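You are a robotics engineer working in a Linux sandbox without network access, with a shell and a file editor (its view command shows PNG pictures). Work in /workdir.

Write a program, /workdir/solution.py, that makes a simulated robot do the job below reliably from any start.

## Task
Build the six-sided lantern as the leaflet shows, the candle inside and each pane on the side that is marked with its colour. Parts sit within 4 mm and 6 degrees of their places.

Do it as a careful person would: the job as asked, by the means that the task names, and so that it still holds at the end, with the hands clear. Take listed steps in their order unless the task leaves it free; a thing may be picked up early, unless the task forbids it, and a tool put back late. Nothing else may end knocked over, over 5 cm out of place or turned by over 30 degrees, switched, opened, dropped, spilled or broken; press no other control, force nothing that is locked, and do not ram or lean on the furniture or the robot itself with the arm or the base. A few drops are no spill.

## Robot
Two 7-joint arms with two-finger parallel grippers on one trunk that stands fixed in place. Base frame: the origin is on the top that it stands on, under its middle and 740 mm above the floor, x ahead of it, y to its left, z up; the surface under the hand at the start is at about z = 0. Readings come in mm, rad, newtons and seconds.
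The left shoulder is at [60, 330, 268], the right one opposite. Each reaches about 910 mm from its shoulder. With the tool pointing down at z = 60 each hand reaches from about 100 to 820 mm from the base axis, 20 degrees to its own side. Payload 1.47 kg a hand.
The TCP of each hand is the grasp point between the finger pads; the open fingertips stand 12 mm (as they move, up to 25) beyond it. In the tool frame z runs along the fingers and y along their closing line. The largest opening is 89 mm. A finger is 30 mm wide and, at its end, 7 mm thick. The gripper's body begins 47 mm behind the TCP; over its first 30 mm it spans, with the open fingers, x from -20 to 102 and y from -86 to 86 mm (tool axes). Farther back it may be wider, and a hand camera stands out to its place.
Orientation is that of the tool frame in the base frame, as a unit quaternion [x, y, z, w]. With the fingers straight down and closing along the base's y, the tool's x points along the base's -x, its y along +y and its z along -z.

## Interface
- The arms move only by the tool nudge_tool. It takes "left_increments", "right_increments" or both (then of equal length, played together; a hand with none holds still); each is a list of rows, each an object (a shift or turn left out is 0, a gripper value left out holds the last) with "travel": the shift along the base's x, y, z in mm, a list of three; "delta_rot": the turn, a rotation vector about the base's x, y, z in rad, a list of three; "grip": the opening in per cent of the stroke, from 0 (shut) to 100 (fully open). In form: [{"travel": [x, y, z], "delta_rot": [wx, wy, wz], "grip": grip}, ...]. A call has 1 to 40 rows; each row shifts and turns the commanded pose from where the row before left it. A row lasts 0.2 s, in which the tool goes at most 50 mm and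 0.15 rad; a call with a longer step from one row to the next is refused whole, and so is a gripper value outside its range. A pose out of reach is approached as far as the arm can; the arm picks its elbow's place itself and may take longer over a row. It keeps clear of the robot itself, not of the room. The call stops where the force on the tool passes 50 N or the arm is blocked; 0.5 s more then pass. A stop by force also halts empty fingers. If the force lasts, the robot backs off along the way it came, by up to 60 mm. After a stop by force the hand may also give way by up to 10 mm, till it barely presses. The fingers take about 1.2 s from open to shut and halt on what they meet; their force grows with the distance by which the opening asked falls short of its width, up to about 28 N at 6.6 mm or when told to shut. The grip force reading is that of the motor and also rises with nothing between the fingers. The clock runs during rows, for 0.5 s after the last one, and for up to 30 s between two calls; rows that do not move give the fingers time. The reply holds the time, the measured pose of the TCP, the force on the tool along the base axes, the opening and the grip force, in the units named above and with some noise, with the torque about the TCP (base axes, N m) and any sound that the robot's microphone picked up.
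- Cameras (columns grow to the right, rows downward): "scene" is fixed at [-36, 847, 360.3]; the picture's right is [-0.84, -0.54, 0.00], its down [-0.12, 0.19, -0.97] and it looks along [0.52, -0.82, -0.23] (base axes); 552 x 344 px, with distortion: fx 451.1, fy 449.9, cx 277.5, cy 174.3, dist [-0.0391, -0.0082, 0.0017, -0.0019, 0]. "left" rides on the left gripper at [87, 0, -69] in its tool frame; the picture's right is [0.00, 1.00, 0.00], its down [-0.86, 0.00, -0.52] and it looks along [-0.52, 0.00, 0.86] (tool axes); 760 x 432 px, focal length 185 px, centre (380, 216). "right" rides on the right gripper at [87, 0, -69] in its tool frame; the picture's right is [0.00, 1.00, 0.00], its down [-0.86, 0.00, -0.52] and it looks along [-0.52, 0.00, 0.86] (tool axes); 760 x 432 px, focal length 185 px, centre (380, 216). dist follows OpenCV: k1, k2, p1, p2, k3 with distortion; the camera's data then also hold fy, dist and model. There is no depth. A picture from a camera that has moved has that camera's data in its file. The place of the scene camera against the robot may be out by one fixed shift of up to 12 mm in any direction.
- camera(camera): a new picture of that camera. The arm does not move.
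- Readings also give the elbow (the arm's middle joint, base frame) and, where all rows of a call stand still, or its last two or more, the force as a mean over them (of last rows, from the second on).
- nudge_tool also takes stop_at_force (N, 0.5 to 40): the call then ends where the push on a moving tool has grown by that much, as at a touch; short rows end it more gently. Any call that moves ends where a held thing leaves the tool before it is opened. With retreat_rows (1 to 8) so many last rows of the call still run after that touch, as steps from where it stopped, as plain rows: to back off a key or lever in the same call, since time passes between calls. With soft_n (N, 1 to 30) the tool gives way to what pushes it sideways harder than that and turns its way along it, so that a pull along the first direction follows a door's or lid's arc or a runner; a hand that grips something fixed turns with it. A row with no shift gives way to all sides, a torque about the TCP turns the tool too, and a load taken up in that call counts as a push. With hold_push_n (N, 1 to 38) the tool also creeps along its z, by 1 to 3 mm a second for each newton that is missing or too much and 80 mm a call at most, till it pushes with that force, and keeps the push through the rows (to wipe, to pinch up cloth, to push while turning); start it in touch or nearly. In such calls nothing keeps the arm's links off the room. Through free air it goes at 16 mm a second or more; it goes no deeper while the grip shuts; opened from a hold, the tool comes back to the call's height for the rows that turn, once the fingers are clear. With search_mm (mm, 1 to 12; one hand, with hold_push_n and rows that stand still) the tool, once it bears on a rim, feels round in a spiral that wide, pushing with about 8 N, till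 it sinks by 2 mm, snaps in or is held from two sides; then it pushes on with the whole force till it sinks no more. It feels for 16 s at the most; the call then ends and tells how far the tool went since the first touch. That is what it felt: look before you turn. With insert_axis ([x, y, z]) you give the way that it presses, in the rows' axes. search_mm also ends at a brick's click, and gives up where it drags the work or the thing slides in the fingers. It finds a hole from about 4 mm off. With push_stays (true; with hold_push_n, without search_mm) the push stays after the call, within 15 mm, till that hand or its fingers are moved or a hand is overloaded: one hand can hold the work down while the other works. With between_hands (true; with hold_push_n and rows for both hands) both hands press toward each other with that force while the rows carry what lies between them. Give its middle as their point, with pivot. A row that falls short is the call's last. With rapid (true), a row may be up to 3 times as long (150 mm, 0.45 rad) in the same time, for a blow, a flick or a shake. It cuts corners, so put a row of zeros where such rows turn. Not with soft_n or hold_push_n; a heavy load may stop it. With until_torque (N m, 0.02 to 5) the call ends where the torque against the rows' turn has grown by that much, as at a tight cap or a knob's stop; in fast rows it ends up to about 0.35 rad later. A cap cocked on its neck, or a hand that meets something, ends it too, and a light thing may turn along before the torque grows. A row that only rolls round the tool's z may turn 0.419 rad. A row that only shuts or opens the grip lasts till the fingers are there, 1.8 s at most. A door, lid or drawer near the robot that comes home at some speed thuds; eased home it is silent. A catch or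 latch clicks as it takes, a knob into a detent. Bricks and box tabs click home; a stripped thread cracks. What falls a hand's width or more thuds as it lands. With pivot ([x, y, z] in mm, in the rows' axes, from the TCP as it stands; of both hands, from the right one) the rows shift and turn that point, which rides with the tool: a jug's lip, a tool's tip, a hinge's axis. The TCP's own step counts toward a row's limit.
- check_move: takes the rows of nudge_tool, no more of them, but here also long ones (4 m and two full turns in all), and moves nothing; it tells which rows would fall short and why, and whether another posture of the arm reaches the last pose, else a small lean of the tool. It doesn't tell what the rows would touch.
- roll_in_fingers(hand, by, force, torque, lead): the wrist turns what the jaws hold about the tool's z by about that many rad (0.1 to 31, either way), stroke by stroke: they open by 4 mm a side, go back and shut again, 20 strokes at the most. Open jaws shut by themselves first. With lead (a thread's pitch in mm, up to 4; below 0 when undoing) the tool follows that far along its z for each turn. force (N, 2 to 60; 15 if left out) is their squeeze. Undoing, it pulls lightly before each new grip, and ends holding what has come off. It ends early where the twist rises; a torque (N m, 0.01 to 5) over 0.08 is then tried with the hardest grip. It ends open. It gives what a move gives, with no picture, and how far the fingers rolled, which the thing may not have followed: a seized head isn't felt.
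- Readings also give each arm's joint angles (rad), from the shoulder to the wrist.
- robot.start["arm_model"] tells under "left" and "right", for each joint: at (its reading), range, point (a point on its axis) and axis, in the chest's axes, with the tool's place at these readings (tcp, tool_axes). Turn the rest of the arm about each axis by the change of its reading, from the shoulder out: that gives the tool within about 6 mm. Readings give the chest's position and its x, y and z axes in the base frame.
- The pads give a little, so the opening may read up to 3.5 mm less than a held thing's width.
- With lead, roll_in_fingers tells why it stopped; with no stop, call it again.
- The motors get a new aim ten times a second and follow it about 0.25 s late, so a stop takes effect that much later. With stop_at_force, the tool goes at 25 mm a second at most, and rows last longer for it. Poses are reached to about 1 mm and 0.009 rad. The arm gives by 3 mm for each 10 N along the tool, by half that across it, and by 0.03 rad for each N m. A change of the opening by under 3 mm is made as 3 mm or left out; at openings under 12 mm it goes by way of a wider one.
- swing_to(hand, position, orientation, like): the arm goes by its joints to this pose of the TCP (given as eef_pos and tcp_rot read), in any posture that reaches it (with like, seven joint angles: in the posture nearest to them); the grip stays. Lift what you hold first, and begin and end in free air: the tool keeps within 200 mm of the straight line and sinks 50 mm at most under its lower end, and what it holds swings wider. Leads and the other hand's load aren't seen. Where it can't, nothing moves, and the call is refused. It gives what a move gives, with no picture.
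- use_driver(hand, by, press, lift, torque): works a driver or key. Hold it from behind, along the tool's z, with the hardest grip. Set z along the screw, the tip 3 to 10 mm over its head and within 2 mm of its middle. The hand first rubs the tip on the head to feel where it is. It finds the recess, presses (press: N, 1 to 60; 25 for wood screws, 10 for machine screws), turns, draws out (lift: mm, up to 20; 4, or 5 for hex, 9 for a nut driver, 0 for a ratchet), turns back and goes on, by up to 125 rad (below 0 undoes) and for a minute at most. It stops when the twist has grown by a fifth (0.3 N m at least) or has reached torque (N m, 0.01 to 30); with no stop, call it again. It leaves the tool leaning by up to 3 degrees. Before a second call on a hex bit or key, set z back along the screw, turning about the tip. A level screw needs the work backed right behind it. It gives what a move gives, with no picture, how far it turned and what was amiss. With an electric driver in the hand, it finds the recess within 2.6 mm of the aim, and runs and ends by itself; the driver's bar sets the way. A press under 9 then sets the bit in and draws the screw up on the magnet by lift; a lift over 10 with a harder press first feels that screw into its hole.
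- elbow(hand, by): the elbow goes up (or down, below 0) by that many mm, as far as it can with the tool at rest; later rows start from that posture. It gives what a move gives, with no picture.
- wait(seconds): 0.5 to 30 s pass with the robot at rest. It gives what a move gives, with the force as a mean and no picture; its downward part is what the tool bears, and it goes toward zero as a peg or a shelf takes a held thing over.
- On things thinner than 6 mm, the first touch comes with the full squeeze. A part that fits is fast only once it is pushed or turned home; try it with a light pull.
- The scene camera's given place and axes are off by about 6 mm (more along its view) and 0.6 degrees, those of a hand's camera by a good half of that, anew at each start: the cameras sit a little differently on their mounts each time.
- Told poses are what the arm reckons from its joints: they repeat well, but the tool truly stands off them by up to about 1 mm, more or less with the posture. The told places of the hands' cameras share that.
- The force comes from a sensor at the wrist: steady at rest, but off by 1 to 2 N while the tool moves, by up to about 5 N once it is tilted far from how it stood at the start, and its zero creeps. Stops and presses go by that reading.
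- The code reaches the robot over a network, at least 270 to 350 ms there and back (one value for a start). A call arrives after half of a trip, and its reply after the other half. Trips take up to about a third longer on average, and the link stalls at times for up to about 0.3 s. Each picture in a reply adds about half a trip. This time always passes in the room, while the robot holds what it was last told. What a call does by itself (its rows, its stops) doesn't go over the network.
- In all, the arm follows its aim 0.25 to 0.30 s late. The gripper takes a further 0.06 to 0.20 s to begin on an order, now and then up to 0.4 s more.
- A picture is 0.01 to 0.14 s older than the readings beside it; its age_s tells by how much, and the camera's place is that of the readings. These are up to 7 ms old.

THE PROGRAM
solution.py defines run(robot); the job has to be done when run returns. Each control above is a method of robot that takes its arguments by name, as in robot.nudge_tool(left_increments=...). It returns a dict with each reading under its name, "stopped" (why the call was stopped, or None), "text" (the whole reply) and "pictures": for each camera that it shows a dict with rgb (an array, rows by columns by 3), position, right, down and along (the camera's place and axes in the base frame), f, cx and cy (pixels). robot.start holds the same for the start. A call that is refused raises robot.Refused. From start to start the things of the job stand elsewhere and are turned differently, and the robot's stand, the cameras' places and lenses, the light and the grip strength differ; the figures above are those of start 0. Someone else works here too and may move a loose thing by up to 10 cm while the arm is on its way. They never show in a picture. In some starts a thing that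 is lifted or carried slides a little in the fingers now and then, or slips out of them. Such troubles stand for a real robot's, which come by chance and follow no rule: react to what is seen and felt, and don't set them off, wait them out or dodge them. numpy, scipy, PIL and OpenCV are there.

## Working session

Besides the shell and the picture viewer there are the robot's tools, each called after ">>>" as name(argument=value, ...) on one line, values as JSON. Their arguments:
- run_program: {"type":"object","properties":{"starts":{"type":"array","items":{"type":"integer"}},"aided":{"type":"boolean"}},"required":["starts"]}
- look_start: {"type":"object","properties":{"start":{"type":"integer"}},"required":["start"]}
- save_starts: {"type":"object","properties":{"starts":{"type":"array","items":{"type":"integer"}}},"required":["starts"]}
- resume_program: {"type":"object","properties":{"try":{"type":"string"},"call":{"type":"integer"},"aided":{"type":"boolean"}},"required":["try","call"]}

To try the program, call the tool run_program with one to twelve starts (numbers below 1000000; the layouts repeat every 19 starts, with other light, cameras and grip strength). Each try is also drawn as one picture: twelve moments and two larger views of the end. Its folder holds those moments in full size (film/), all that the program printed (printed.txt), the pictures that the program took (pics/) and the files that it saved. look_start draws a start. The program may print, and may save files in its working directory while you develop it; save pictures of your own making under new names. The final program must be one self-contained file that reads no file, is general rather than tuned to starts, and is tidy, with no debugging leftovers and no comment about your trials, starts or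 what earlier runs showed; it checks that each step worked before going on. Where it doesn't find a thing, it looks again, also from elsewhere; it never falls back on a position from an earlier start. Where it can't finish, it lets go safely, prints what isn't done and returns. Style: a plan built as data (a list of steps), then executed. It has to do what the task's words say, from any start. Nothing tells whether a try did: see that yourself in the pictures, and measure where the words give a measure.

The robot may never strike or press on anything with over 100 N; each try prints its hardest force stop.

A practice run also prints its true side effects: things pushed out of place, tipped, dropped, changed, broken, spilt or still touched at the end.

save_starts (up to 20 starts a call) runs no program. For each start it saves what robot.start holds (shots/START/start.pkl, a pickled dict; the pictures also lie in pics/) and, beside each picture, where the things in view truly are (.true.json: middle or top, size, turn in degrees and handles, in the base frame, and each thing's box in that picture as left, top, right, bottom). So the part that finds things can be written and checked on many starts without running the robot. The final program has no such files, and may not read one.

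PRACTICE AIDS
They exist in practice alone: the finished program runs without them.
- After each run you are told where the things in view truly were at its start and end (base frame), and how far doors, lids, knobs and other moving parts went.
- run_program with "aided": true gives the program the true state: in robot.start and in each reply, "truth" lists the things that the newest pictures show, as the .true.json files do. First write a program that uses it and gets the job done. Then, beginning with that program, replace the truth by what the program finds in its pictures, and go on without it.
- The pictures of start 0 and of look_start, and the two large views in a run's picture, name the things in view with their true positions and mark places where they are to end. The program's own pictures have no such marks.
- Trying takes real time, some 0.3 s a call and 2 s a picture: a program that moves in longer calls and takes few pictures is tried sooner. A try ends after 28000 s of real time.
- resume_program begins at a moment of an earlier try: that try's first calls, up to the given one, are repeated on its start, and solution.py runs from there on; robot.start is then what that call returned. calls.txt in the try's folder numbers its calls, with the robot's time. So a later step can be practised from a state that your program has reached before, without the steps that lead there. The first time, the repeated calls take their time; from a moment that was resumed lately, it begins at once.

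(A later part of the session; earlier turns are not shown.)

View /workdir/layouts.png

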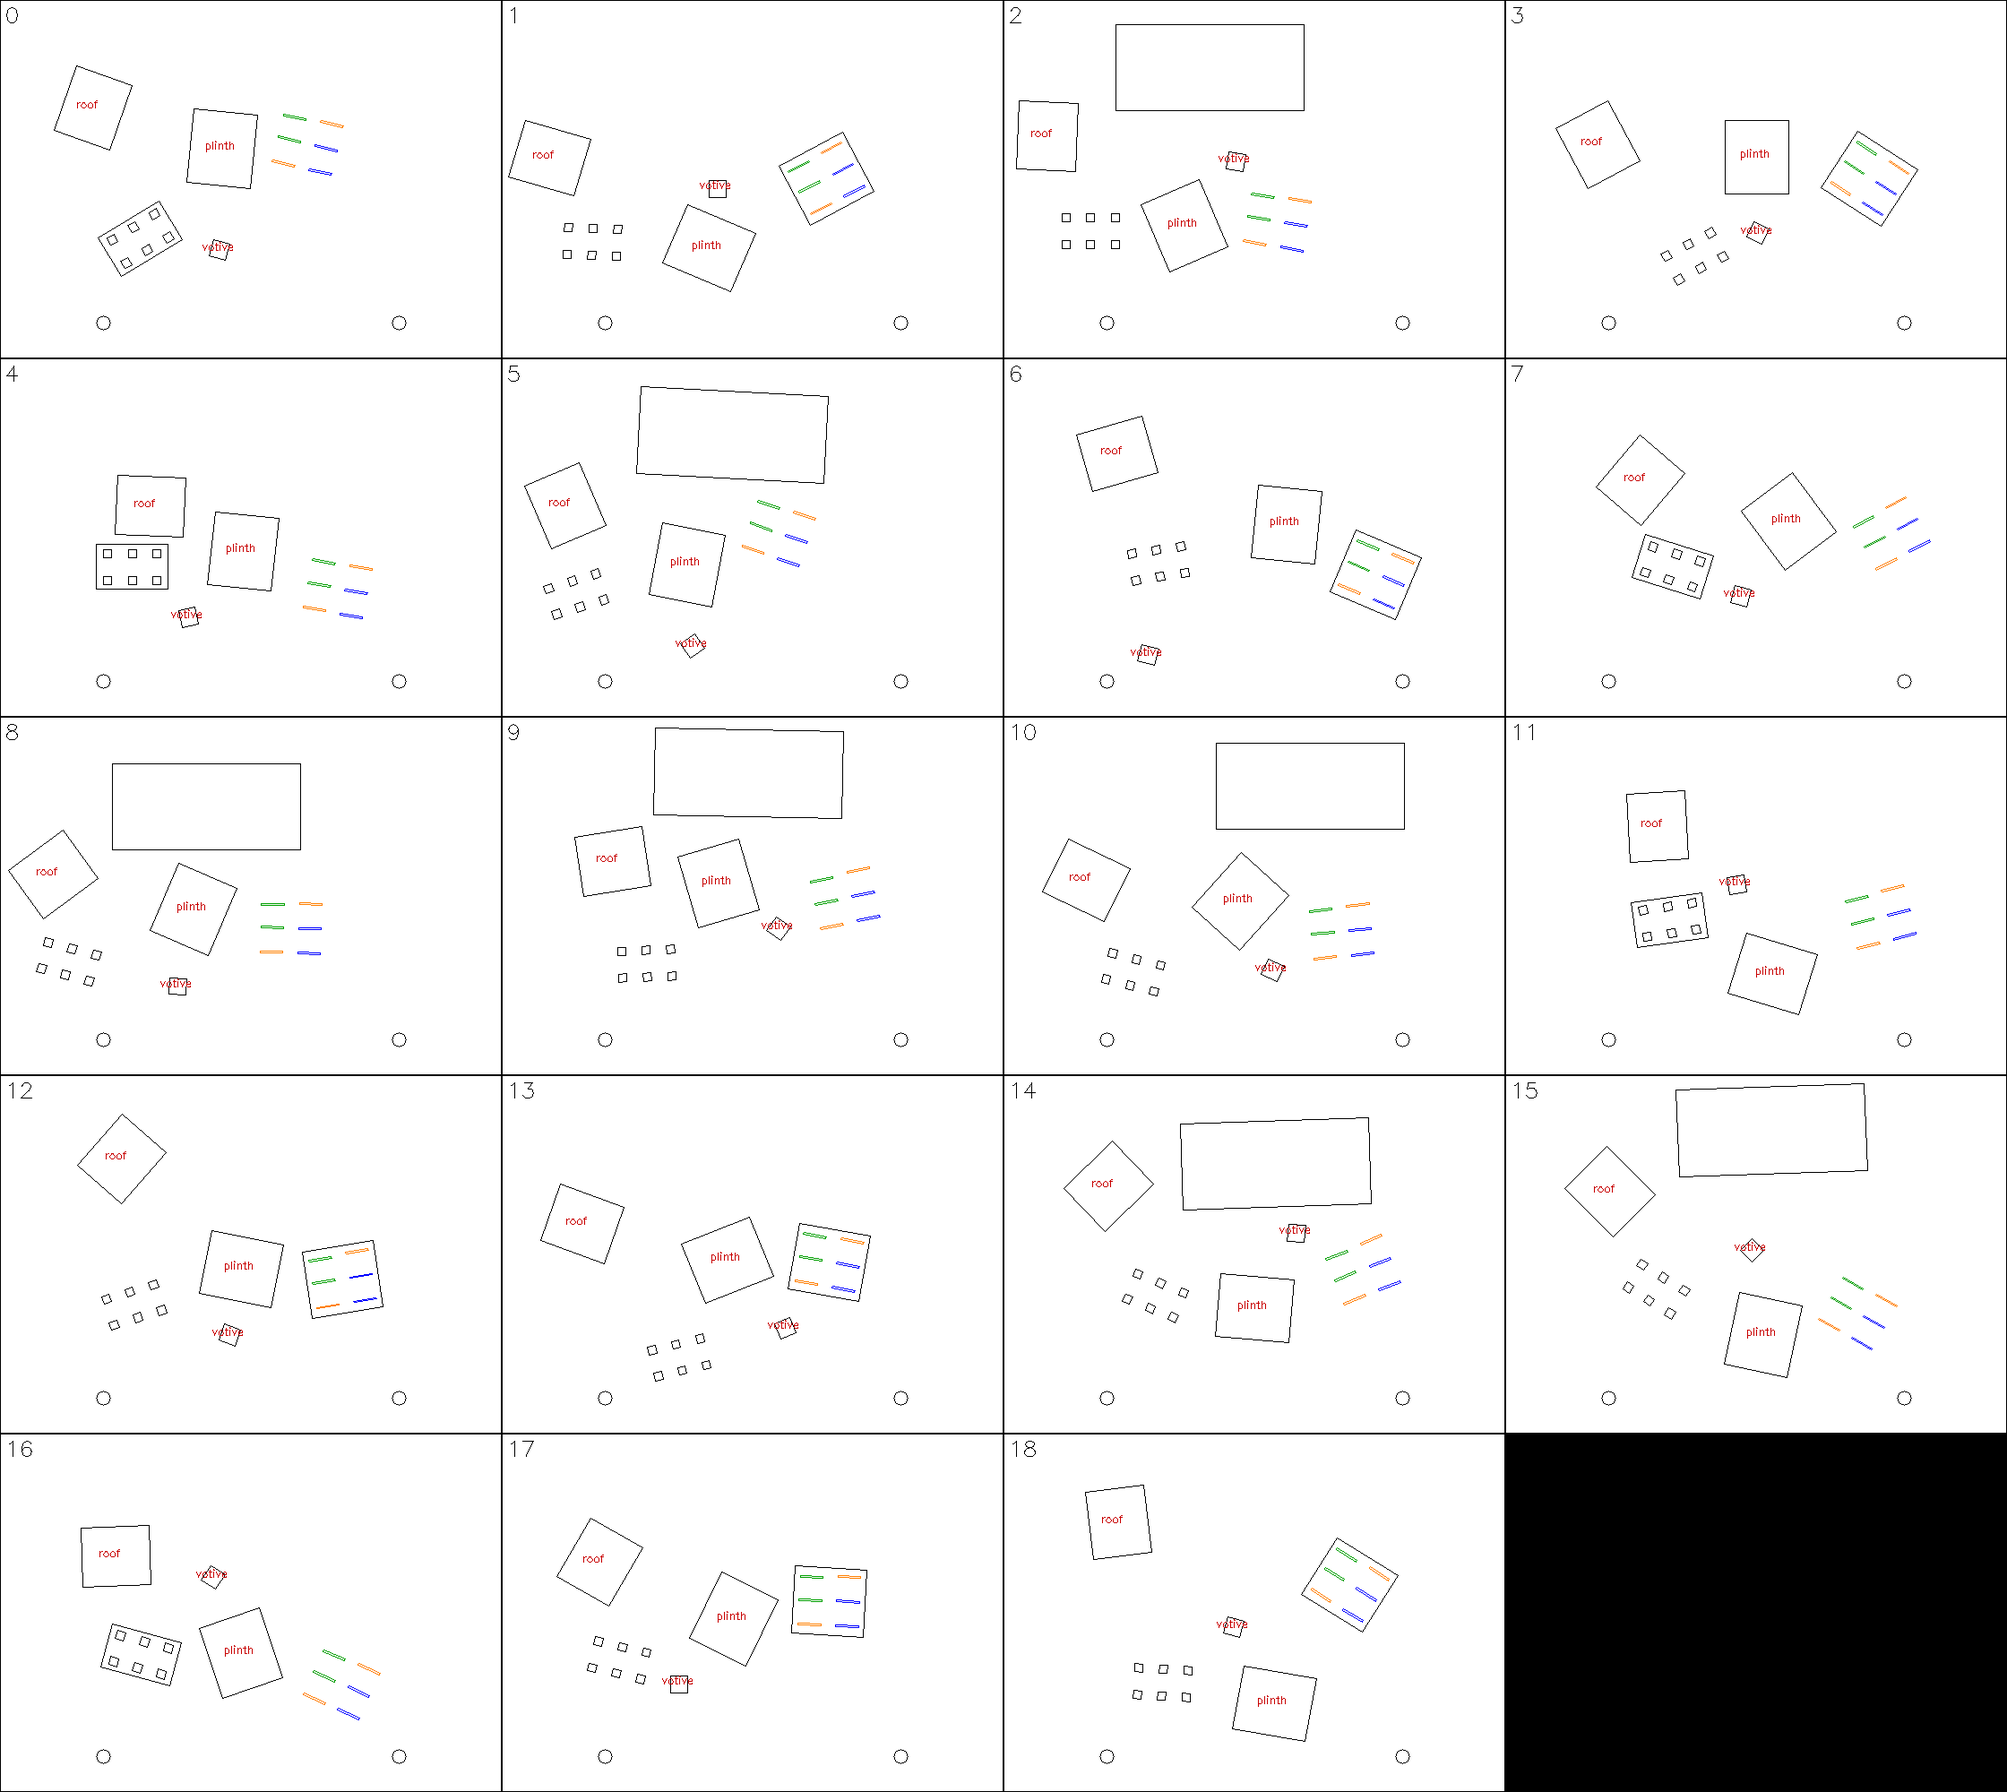

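```bash
cd /workdir; python3 -c "
import pickle,cv2,numpy as np
for cam,n in(('scene',4),('left',3),('right',3)):
    ims=[pickle.load(open(f'shots/{s}/start.pkl','rb'))['pictures'][cam]['rgb'][...,::-1].copy() for s in range(19)]
    for i,m in enumerate(ims): cv2.putText(m,str(i),(5,25),0,.8,(0,0,255),2)
    while len(ims)%n: ims.append(ims[0]*0)
    cv2.imwrite(f'm_{cam}.png',np.vstack([np.hstack(ims[i:i+n]) for i in range(0,len(ims),n)]))
"
```

```text
(no output)
```

View /workdir/m_scene.png

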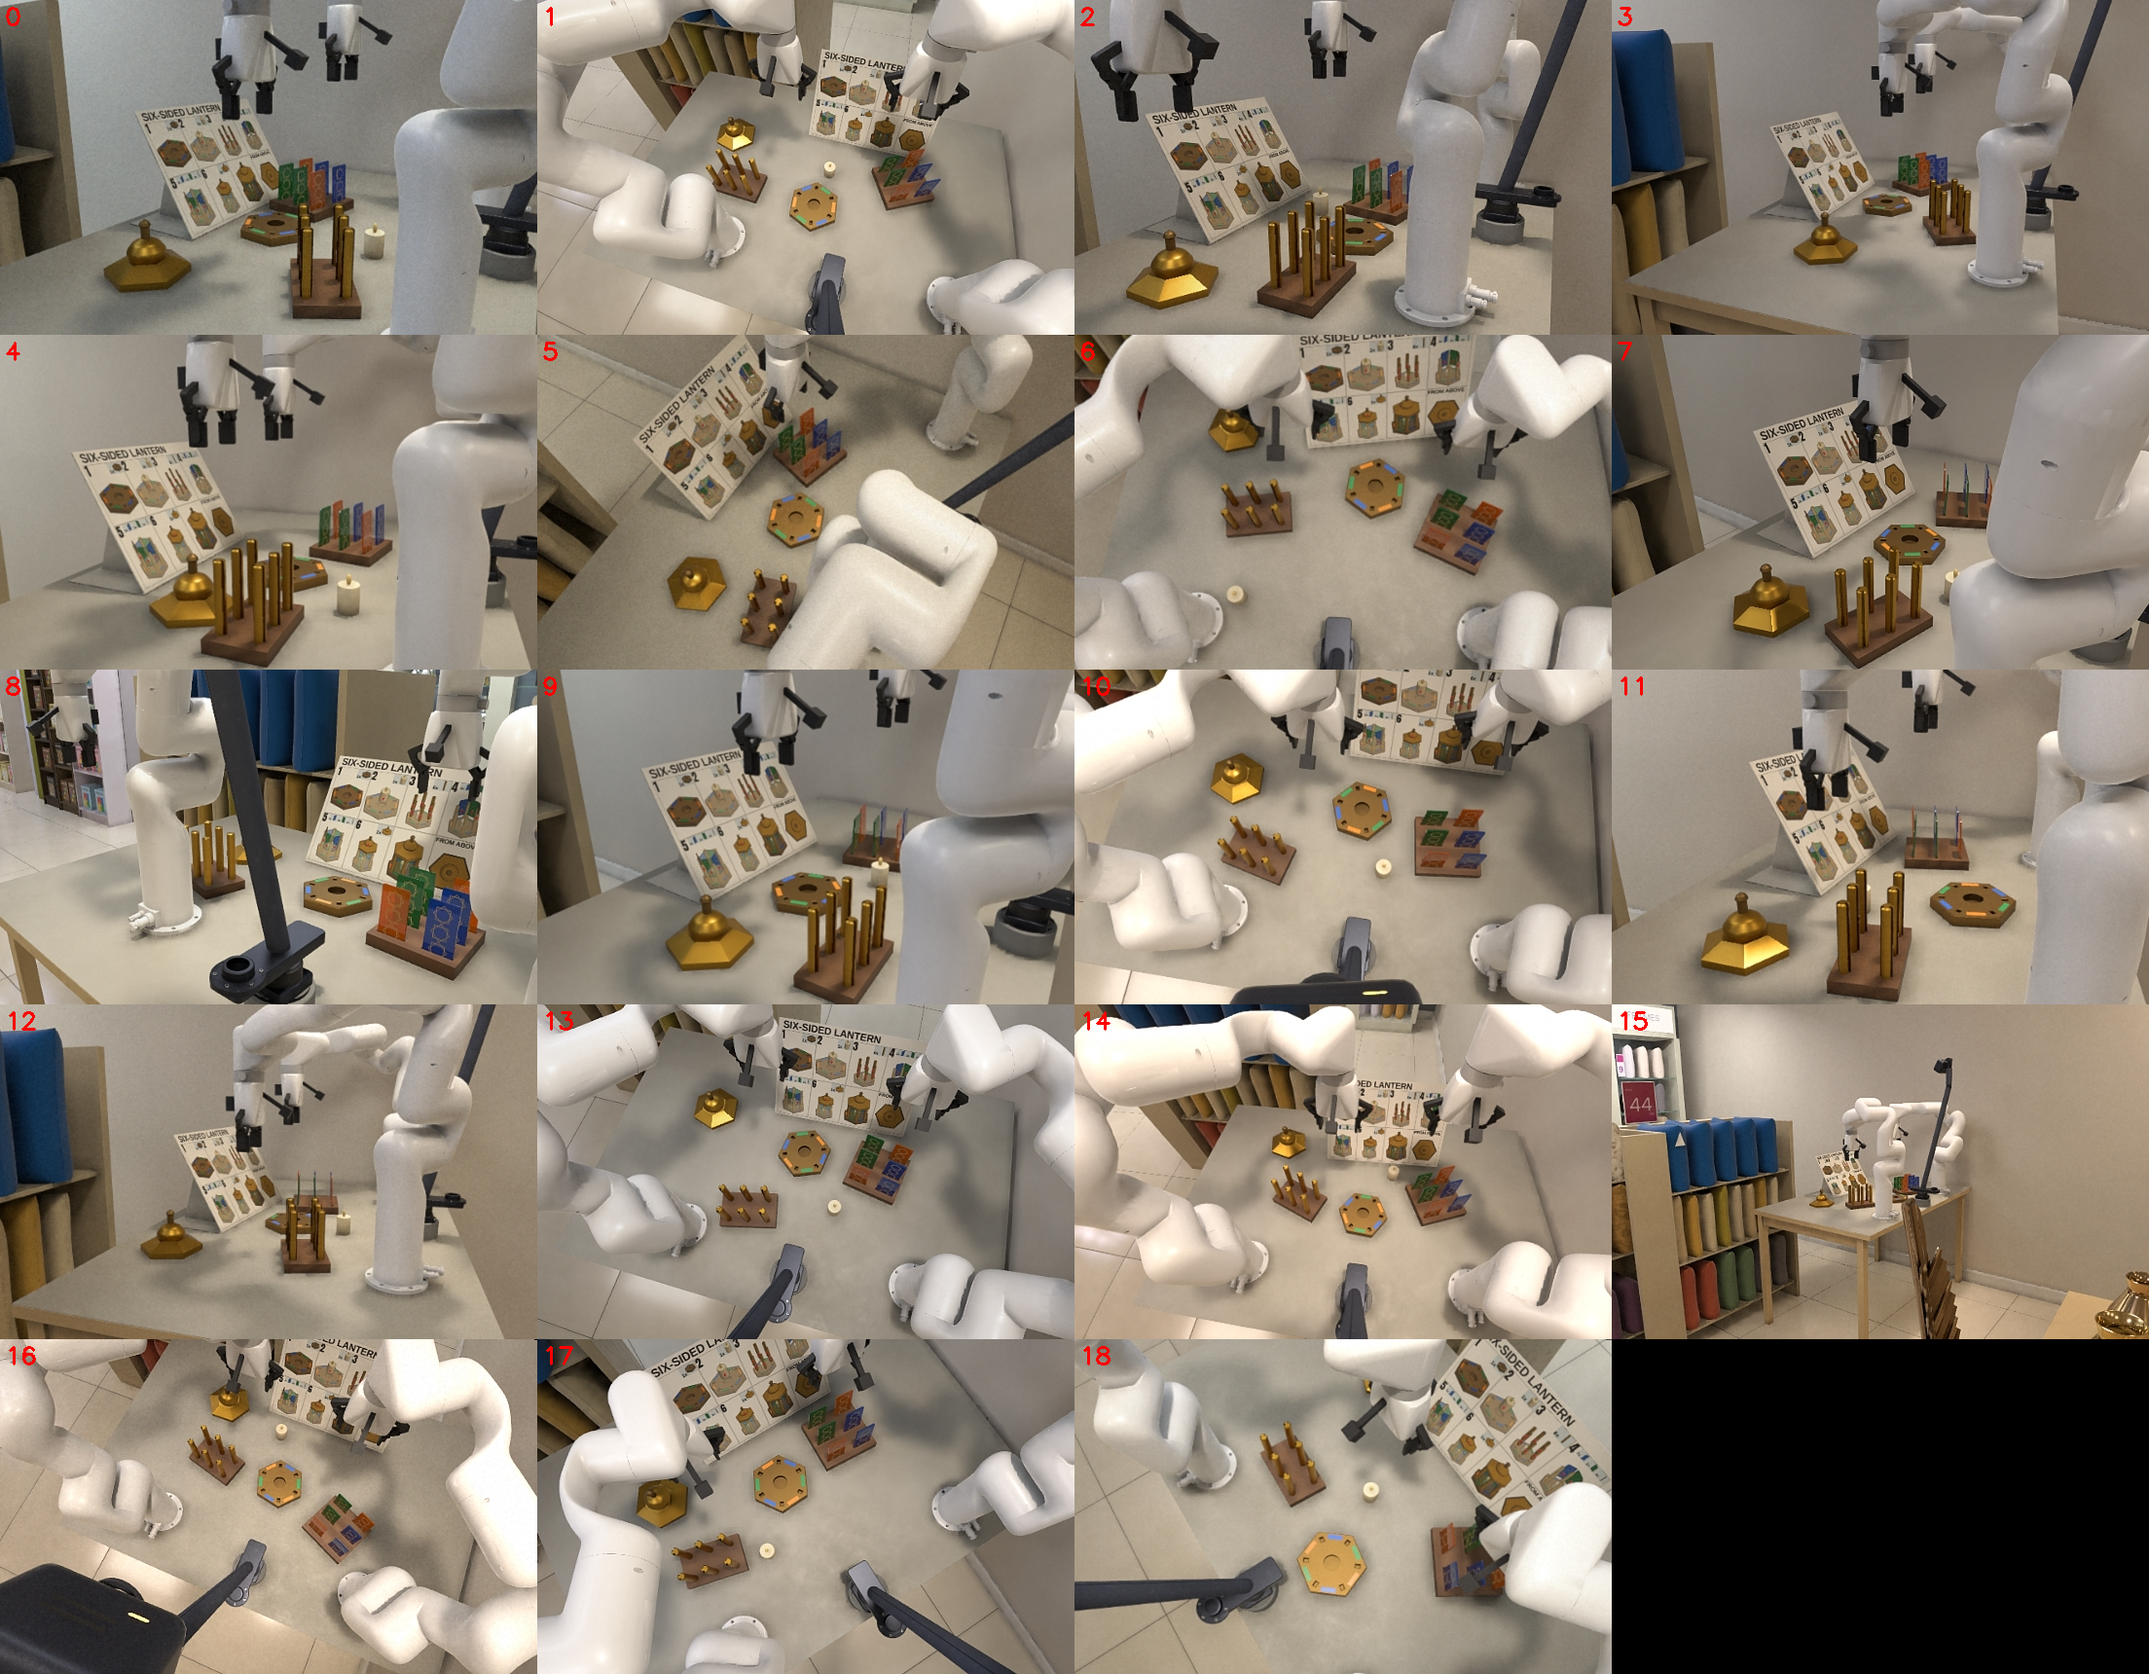

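```bash
cd /workdir; cat > lib.py <<'E'
import numpy as np, cv2, pickle, json
from scipy.spatial.transform import Rotation as Rot
DOWN=np.diag([-1.,1,-1])
def Rz(a): return Rot.from_euler('z',a,degrees=True).as_matrix()
def Ry(a): return Rot.from_euler('y',a,degrees=True).as_matrix()
def Rx(a): return Rot.from_euler('x',a,degrees=True).as_matrix()
class B:
    def __init__(s,robot):
        s.r=robot; s.last=robot.start; s.n=0
    def pose(s,h):
        return np.array(s.last[h+'_eef_pos'],float), Rot.from_quat(s.last[h+'_tcp_rot']).as_matrix()
    def move(s,h,p=None,R=None,grip=None,step=40,rstep=.14,**kw):
        p0,R0=s.pose(h)
        d=np.zeros(3) if p is None else np.array(p,float)-p0
        w=np.zeros(3) if R is None else Rot.from_matrix(R@R0.T).as_rotvec()
        n=int(max(1,np.ceil(np.linalg.norm(d)/step),np.ceil(np.linalg.norm(w)/rstep)))
        row={'travel':(d/n).tolist(),'delta_rot':(w/n).tolist()}
        if grip is not None: row['grip']=grip
        s.last=s.r.nudge_tool(**{h+'_increments':[row]*n},**kw)
        p1,R1=s.pose(h)
        print('mv',h,None if p is None else np.round(p,1),'->',p1,'rerr',None if R is None else np.round(np.degrees(Rot.from_matrix(R1@R.T).as_rotvec()),2),'F',s.last[h+'_ft_force'],'M',s.last[h+'_moment'],'op',s.last[h+'_opening'],s.last[h+'_gripper_force'],'t',s.last['time_s'],s.last['stopped'],list(s.last.get('pictures',{})))
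        return s.last
    def grip(s,h,g):
        s.last=s.r.nudge_tool(**{h+'_increments':[{'grip':g}]})
        print('grip',g,s.last[h+'_opening'],s.last[h+'_gripper_force'],s.last[h+'_ft_force'],s.last[h+'_moment'])
    def pic(s,h,name):
        r=s.r.camera(camera=h)
        pickle.dump(r,open(f'{name}.pkl','wb'))
        return r
E
cat lib.py > solution.py; cat >> solution.py <<'E'
def run(robot):
    b=B(robot)
    print(robot.start.get('truth'))
    # start 8
    b.move('right',[350,-250,300],DOWN,grip=100)
    print(b.last['text'])
    b.move('left',[250,600,320],DOWN)
    b.move('left',[380,300,320],DOWN)
    for i,y in enumerate((200,100,0)):
        b.move('left',[490,y,250],Ry(-20)@DOWN); r=b.pic('left',f'leaf_hi{i}')
    print(r['text'],r.keys())
    for i,y in enumerate((30,100,200)):
        b.move('left',[440,y+10,150],Ry(-20)@DOWN); b.pic('left',f'leaf_lo{i}')
    b.move('left',[370,128,150],DOWN); b.pic('left','plinth0')
    b.move('left',[400,128,60],DOWN); b.pic('left','plinth1')
    b.move('left',[400,128,220],DOWN)
    b.move('left',[260,400,220],DOWN); b.pic('left','posts0')
    b.move('left',[280,440,165],DOWN); b.pic('left','posts1')
    b.move('left',[440,441,150],DOWN); b.pic('left','roof0')
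    b.move('right',[340,-90,170],DOWN); b.pic('right','panes0')
    b.move('right',[310,-90,170],Rz(90)@DOWN); b.pic('right','panes1')
E
```

```text
(no output)
```

>>> run_program(starts=[8], aided=true)

```text
start 8: the program ran to its end; ended at 43 s after 30 calls; force stops 0; side effects: none; picture: runs/002_start8/film.png
truly, at the start (base frame, mm): lantern plinth middle [350.0, 128.0, 11.0], turned 157.0 degrees; lantern post middle [218.0, 467.0, 70.0], turned -105.0 degrees; lantern post middle [204.0, 414.0, 70.0], turned -105.0 degrees; lantern post middle [190.0, 361.0, 70.0], turned -105.0 degrees; lantern post middle [276.0, 452.0, 70.0], turned -105.0 degrees; lantern post middle [262.0, 399.0, 70.0], turned -105.0 degrees; lantern post middle [248.0, 345.0, 70.0], turned -105.0 degrees; orange pane middle [255.0, -46.0, 62.0], turned -92.0 degrees; green pane middle [310.0, -48.0, 62.0], turned -92.0 degrees; blue pane middle [252.0, -130.0, 62.0], turned -92.0 degrees; orange pane middle [362.0, -134.0, 62.0], turned -92.0 degrees; green pane middle [361.0, -49.0, 62.0], turned -92.0 degrees; blue pane middle [307.0, -132.0, 62.0], turned -92.0 degrees; flameless votive middle [178.0, 163.0, 34.0], turned -93.0 degrees; lantern roof middle [428.0, 441.0, 51.0], turned -54.0 degrees; leaflet middle [579.0, 100.0, 133.0], turned -90.0 degrees
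truly, at the end (base frame, mm): lantern plinth middle [350.0, 128.0, 11.0], turned 157.0 degrees; lantern post middle [218.0, 467.0, 70.0], turned -105.0 degrees; lantern post middle [204.0, 414.0, 70.0], turned -105.0 degrees; lantern post middle [190.0, 361.0, 70.0], turned -105.0 degrees; lantern post middle [276.0, 452.0, 70.0], turned -105.0 degrees; lantern post middle [262.0, 399.0, 70.0], turned -105.0 degrees; lantern post middle [248.0, 345.0, 70.0], turned -105.0 degrees; orange pane middle [255.0, -46.0, 62.0], turned -92.0 degrees; green pane middle [310.0, -48.0, 62.0], turned -92.0 degrees; blue pane middle [252.0, -130.0, 62.0], turned -92.0 degrees; orange pane middle [362.0, -134.0, 62.0], turned -92.0 degrees; green pane middle [361.0, -49.0, 62.0], turned -92.0 degrees; blue pane middle [307.0, -132.0, 62.0], turned -92.0 degrees; flameless votive middle [178.0, 163.0, 34.0], turned -93.0 degrees; lantern roof middle [428.0, 441.0, 51.0], turned -54.0 degrees; pane holder middle [306.0, -90.0, 12.0], turned -92.0 degrees
 turn about the tool's z of: [6.283, -1.745]
chest position: [0.1, 0.0, 267.8]
chest axes: [[1.0, -0.0001, 0.0], [0.0001, 1.0, 0.0], [0.0, 0.0, 1.0]]
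mv left [250 600 320] -> [249.9 600.4 320.2] rerr [ 0.    0.   -0.11] F [0.0, 0.1, 0.2] M [-0.03, 0.0, 0.0] op 88.8 0.1 t 4.5 None []
mv left [380 300 320] -> [380.3 299.3 319.6] rerr [ 0.    0.   -0.11] F [-0.2, 0.2, -0.1] M [-0.03, -0.04, 0.02] op 88.8 0.0 t 7.4 None []
mv left [490 200 250] -> [489.5 199.9 250. ] rerr [-0.04  0.19  0.23] F [-0.2, -0.6, 0.0] M [0.09, -0.03, 0.06] op 88.8 0.0 t 9.4 None []
mv left [490 100 250] -> [490.3 100.1 250. ] rerr [-0.06 -0.04  0.34] F [0.2, -0.5, 0.3] M [0.1, 0.03, 0.05] op 88.8 0.1 t 11.5 None []
mv left [490   0 250] -> [490.2   0.6 250.8] rerr [ 0.15 -0.28 -0.21] F [0.2, -0.1, -0.2] M [0.03, 0.0, 0.05] op 88.8 0.0 t 14.3 None []
taken dict_keys(['stopped', 'text', 'taken', 'truth', 'pictures'])
mv left [440  40 150] -> [479.7   8.5 230.8] rerr [ 0.06 -0.39 -0.34] F [-0.1, -0.6, 0.0] M [0.1, -0.02, 0.07] op 88.8 0.1 t 16.7 None []
mv left [440 110 150] -> [480.    8.7 230.6] rerr [ 0.06 -0.28 -0.34] F [0.1, -0.6, 0.0] M [0.1, 0.0, 0.07] op 88.8 0.1 t 18.6 None []
mv left [440 210 150] -> [480.    8.6 230.6] rerr [ 0.06 -0.28 -0.34] F [-0.2, -0.4, 0.2] M [0.08, -0.03, 0.06] op 88.8 0.0 t 20.3 None []
mv left [370 128 150] -> [480.    8.7 230.6] rerr [  0.   -20.28  -0.35] F [0.1, -0.3, 0.0] M [0.07, 0.01, 0.05] op 88.8 0.1 t 22.2 None []
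mv left [400 128  60] -> [480.    8.7 230.6] rerr [  0.   -20.28  -0.35] F [0.3, -0.5, 0.0] M [0.09, 0.03, 0.07] op 88.8 0.1 t 24.1 None []
mv left [400 128 220] -> [399.9 127.2 219.6] rerr [-0.46  0.    0.23] F [-0.1, 0.1, 0.2] M [-0.02, 0.01, 0.01] op 88.8 0.1 t 26.5 None []
mv left [260 400 220] -> [261.  400.  220.9] rerr [0.23 0.11 0.11] F [0.1, 0.0, 0.0] M [0.02, 0.01, 0.01] op 88.8 0.1 t 30.5 None []
mv left [280 440 165] -> [279.3 439.4 165. ] rerr [ 0.11  0.23 -0.46] F [0.1, -0.2, 0.1] M [0.02, 0.01, 0.03] op 88.8 0.1 t 32.4 None []
mv left [440 441 150] -> [439.5 441.8 150.6] rerr [ 0.23 -0.46  0.11] F [0.2, 0.1, -0.1] M [-0.01, 0.02, 0.01] op 88.8 0.1 t 35.7 None []
mv right [340 -90 170] -> [340.5 -90.7 171.1] rerr [0. 0. 0.] F [-0.2, -0.3, 0.2] M [0.04, -0.03, 0.0] op 88.8 0.0 t 39.4 None []
mv right [310 -90 170] -> [326.4 -91.8 170.6] rerr [ -0.    -0.5  -41.84] F [0.0, -0.2, 0.1] M [0.02, 0.01, 0.01] op 88.8 0.0 t 42.4 stopped in row 8 (right hand): the arm was blocked; the commanded pose is now the measured one []
```

```bash
cd /workdir; ls runs/002_start8 runs/002_start8/*/; cat runs/002_start8/printed.txt | cut -c1-400 | head -30; cat runs/002_start8/calls.txt | cut -c1-300
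```

```text
runs/002_start8:
calls.txt
film
film.png
leaf_hi0.pkl
leaf_hi1.pkl
leaf_hi2.pkl
leaf_lo0.pkl
leaf_lo1.pkl
leaf_lo2.pkl
panes0.pkl
panes1.pkl
pics
plinth0.pkl
plinth1.pkl
posts0.pkl
posts1.pkl
printed.txt
roof0.pkl
solution.py

runs/002_start8/film/:
00_0s.png
01_7s.png
02_7s.png
03_14s.png
04_20s.png
05_20s.png
06_26s.png
07_26s.png
08_32s.png
09_39s.png
10_39s.png
11_43s.png

runs/002_start8/pics/:
000_left.json
000_left.png
000_right.json
000_right.png
000_scene.json
000_scene.png
006_left.json
006_left.png
008_left.json
008_left.png
011_left.json
011_left.png
013_left.json
013_left.png
015_left.json
015_left.png
018_left.json
018_left.png
020_left.json
020_left.png
022_left.json
022_left.png
026_left.json
026_left.png
029_left.json
029_left.png
031_left.json
031_left.png
034_right.json
034_right.png
036_right.json
036_right.png
[{'name': 'lantern plinth', 'centre': [350.0, 128.0, 11.0], 'size': [164.0, 142.0, 22.0], 'yaw': 157.0, 'tilt': 0, 'foot_top_z': [0.0, 22.0]}, {'name': 'lantern post', 'centre': [218.0, 467.0, 70.0], 'size': [18.0, 18.0, 124.0], 'yaw': -105.0, 'tilt': 0, 'foot_top_z': [8.0, 132.0]}, {'name': 'lantern post', 'centre': [204.0, 414.0, 70.0], 'size': [18.0, 18.0, 124.0], 'yaw': -105.0, 'tilt': 0, 'foo
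mv right [ 350 -250  300] -> [ 349.5 -250.3  299.8] rerr [ 0.11  0.   -0.11] F [0.0, 0.1, -0.1] M [-0.01, -0.01, 0.0] op 88.8 0.1 t 2.4 None []
time_s: 2.4
left_eef_pos: [112.4, 726.7, 272.4]
left_tcp_rot: [0.001, 1.0, 0.0, 0.0]
left_ft_force: [0.0, 0.0, 0.0]
left_moment: [0.0, 0.0, 0.01]
left_opening: 88.8
left_gripper_force: 0.1
left_joint angles: [-1.424, -0.257, -0.014, 2.18, -0.003, 1.22, 1.703]
left_elbow: [56.2, 307.1, 565.0]
right_eef_pos: [349.5, -250.3, 299.8]
right_tcp_rot: [0.001, 1.0, 0.001, 0.0]
right_ft_force: [0.0, 0.1, -0.1]
right_moment: [-0.01, -0.01, 0.0]
right_opening: 88.8
right_gripper_force: 0.1
right_joint angles: [0.298, -0.618, -0.023, 2.384, -0.012, 1.374, -2.859]
right_elbow: [-60.9, -369.1, 537.0]
right joints allow a turn about the tool's z of: [6.283, -1.745]
chest position: [0.1, 0.0, 267.8]
chest axes: [[1.0, -0.0001, 0.0], [0.0001, 1.0, 0.0], [0.0, 0.0, 1.0]]
mv left [250 600 320] -> [249.9 600.4 320.2] rerr [ 0.    0.   -0.11] F [0.0, 0.1, 0.2] M [-0.03, 0.0, 0.0] op 88.8 0.1 t 4.5 None []
mv left [380 300 320] -> [380.3 299.3 319.6] rerr [ 0.    0.   -0.11] F [-0.2, 0.2, -0.1] M [-0.03, -0.04, 0.02] op 88.8 0.0 t 7.4 None []
mv left [490 200 250] -> [489.5 199.9 250. ] rerr [-0.04  0.19  0.23] F [-0.2, -0.6, 0.0] M [0.09, -0.03, 0.06] op 88.8 0.0 t 9.4 None []
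mv left [490 100 250] -> [490.3 100.1 250. ] rerr [-0.06 -0.04  0.34] F [0.2, -0.5, 0.3] M [0.1, 0.03, 0.05] op 88.8 0.1 t 11.5 None []
mv left [490   0 250] -> [490.2   0.6 250.8] rerr [ 0.15 -0.28 -0.21] F [0.2, -0.1, -0.2] M [0.03, 0.0, 0.05] op 88.8 0.0 t 14.3 None []
taken dict_keys(['stopped', 'text', 'taken', 'truth', 'pictures'])
mv left [440  40 150] -> [479.7   8.5 230.8] rerr [ 0.06 -0.39 -0.34] F [-0.1, -0.6, 0.0] M [0.1, -0.02, 0.07] op 88.8 0.1 t 16.7 None []
mv left [440 110 150] -> [480.    8.7 230.6] rerr [ 0.06 -0.28 -0.34] F [0.1, -0.6, 0.0] M [0.1, 0.0, 0.07] op 88.8 0.1 t 18.6 None []
1 2.4 s nudge_tool
2 4.5 s nudge_tool
3 7.4 s nudge_tool
4 9.4 s nudge_tool
5 9.8 s camera
6 11.5 s nudge_tool
7 11.9 s camera
8 14.3 s nudge_tool
9 14.7 s camera
10 16.7 s nudge_tool
11 17.1 s camera
12 18.6 s nudge_tool
13 19.0 s camera
14 20.3 s nudge_tool
15 20.8 s camera
16 22.2 s nudge_tool
17 22.7 s camera
18 24.1 s nudge_tool
19 24.5 s camera
20 26.5 s nudge_tool
21 30.5 s nudge_tool
22 30.9 s camera
23 32.4 s nudge_tool
24 32.8 s camera
25 35.7 s nudge_tool
26 36.1 s camera
27 39.4 s nudge_tool
28 39.7 s camera
29 42.4 s nudge_tool
30 42.9 s camera
```

View /workdir/runs/002_start8/film.png

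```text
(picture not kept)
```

```bash
cd /workdir; cat > rect.py <<'E'
import pickle,numpy as np,cv2,sys
def load(f):
    r=pickle.load(open(f,'rb')); return list(r['pictures'].values())[0]
def proj(p,X):
    d=np.asarray(X,float)-p['position']
    z=d@p['along']; return np.stack([p['cx']+p['f']*(d@p['right'])/z,p['cy']+p['f']*(d@p['down'])/z],-1)
def warp(p,o,u,v,w,h):
    j,i=np.meshgrid(np.arange(w),np.arange(h))
    X=np.array(o)+j[...,None]*np.array(u)+i[...,None]*np.array(v)
    q=proj(p,X).astype(np.float32)
    return cv2.remap(p['rgb'][...,::-1].copy(),q[...,0],q[...,1],cv2.INTER_CUBIC)
E
python3 -c "
from rect import *
ims=[cv2.resize(load(f'runs/002_start8/{n}.pkl')['rgb'][::-1,::-1,::-1][60:,130:630],None,fx=2,fy=2,interpolation=cv2.INTER_CUBIC) for n in ['leaf_hi0','leaf_lo0']]
cv2.imwrite('v.png',np.hstack(ims))
"
```

```text
(no output)
```

View /workdir/v.png

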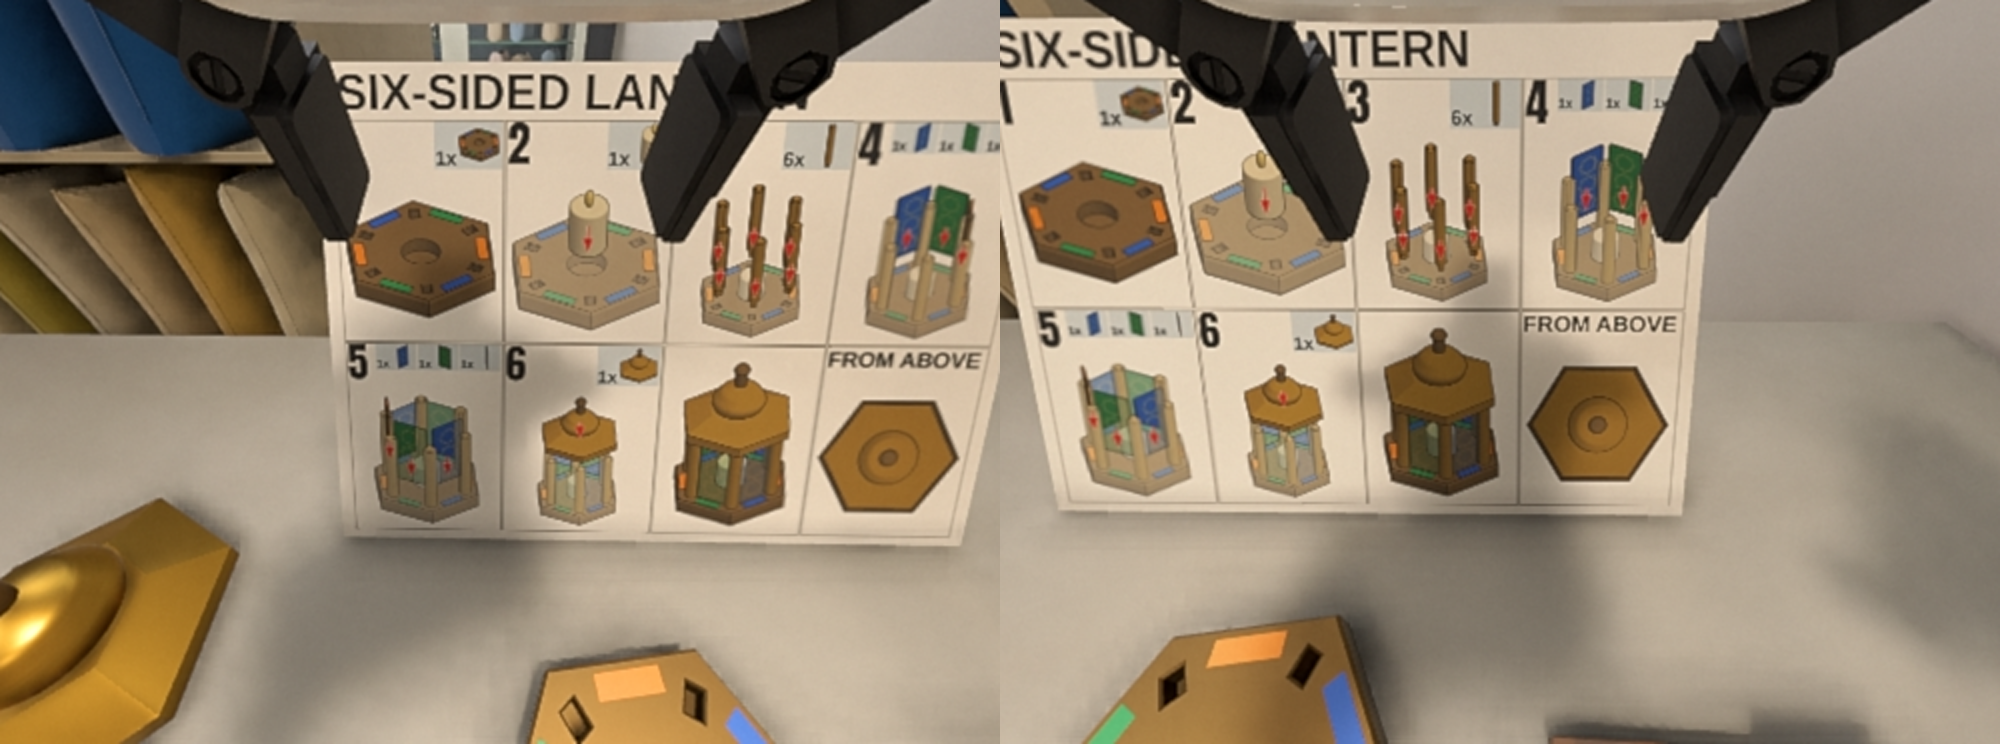

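```bash
cd /workdir; python3 -c "
from rect import *
ims=[load(f'runs/002_start8/{n}.pkl')['rgb'][:,:,::-1] for n in ['posts0','posts1','roof0','panes0']]
cv2.imwrite('v.png',cv2.resize(np.vstack([np.hstack(ims[:2]),np.hstack(ims[2:])]),None,fx=1.3,fy=1.3,interpolation=cv2.INTER_CUBIC))
"
```

```text
(no output)
```

View /workdir/v.png

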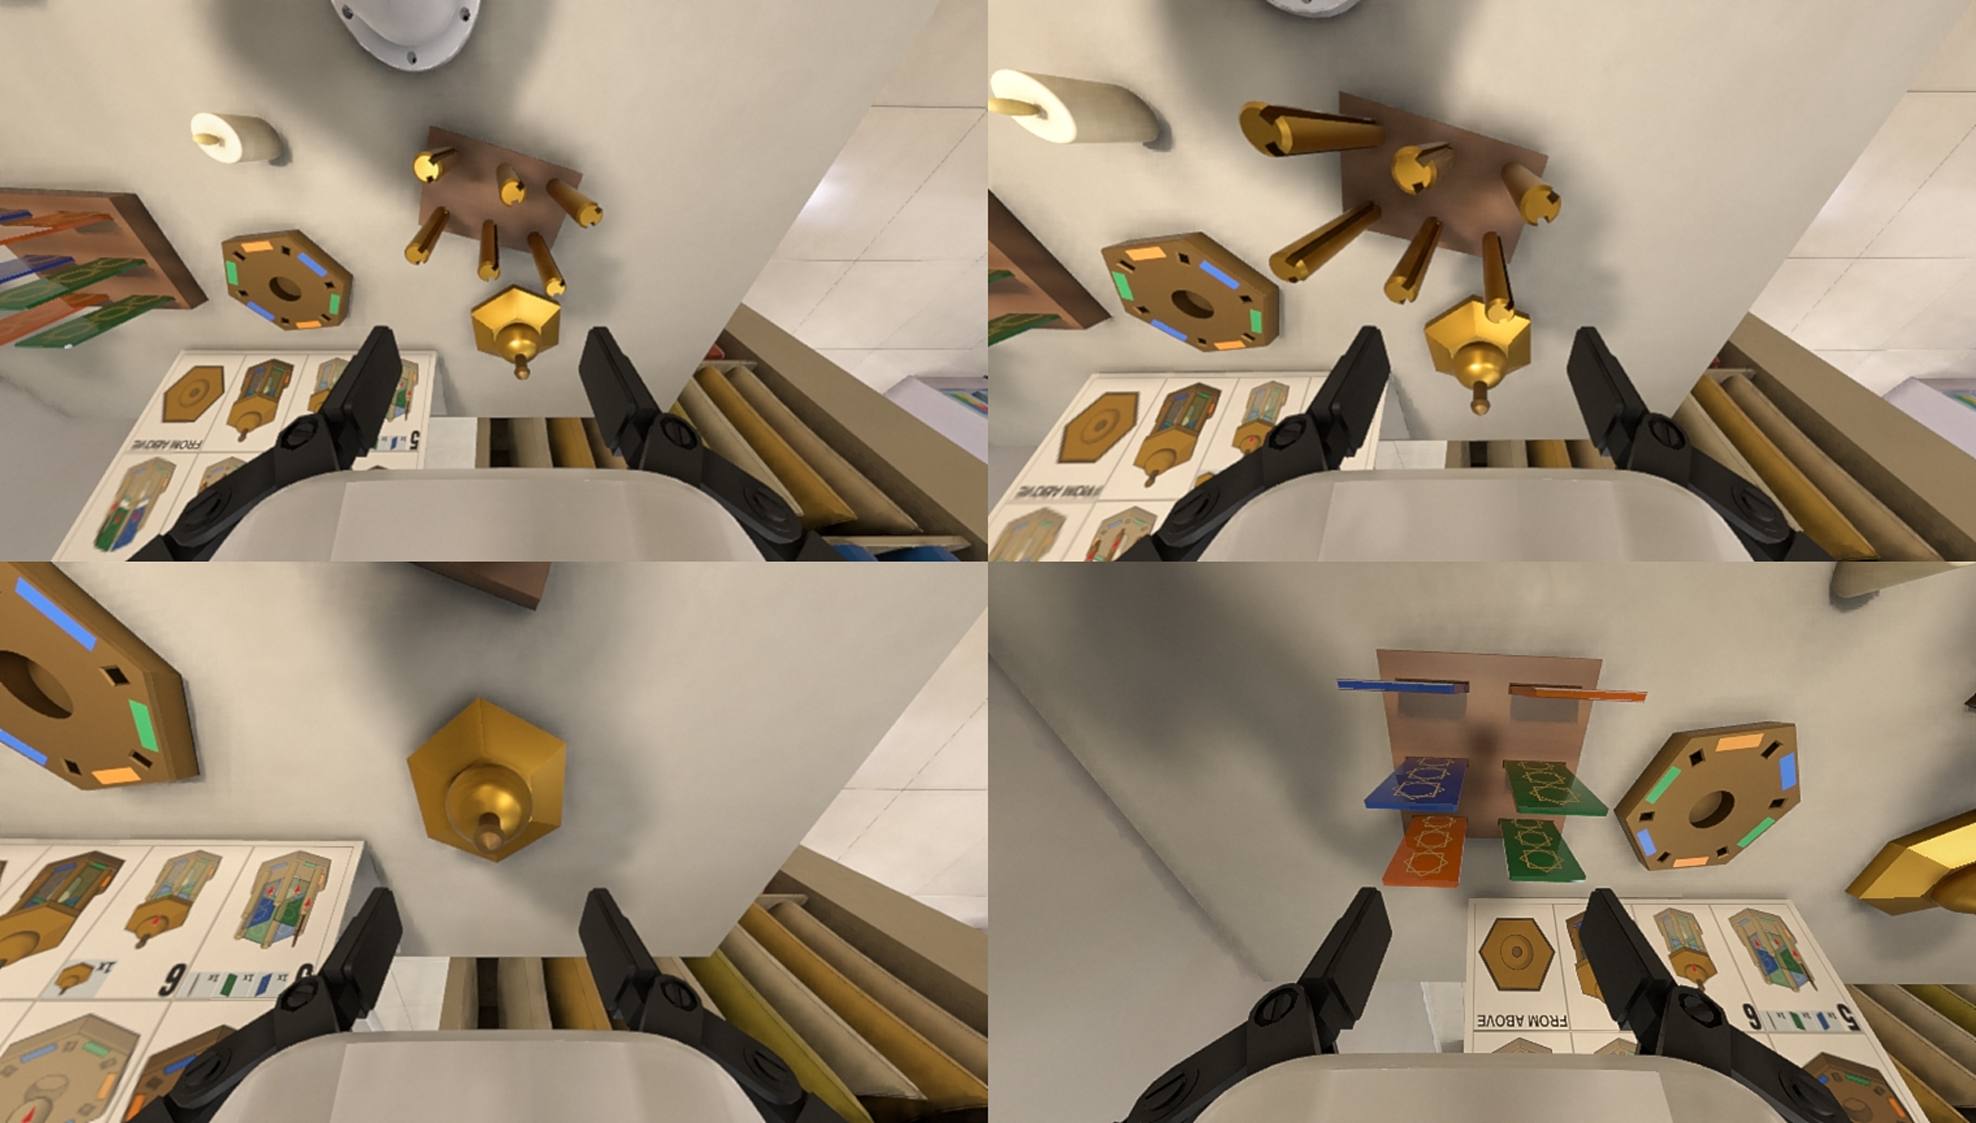

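```bash
cd /workdir; python3 -c "
from rect import *
def top(p,c,z,half,s):
    n=int(2*half/s); return warp(p,[c[0]+half,c[1]+half,z],[0,-s,0],[-s,0,0],n,n)
a=top(load('runs/002_start8/posts1.pkl'),(233,406),132,90,.2)
b=top(load('runs/002_start8/panes0.pkl'),(306,-90),116,90,.2)
cv2.imwrite('v.png',np.hstack([a,b]))
"
```

```text
(no output)
```

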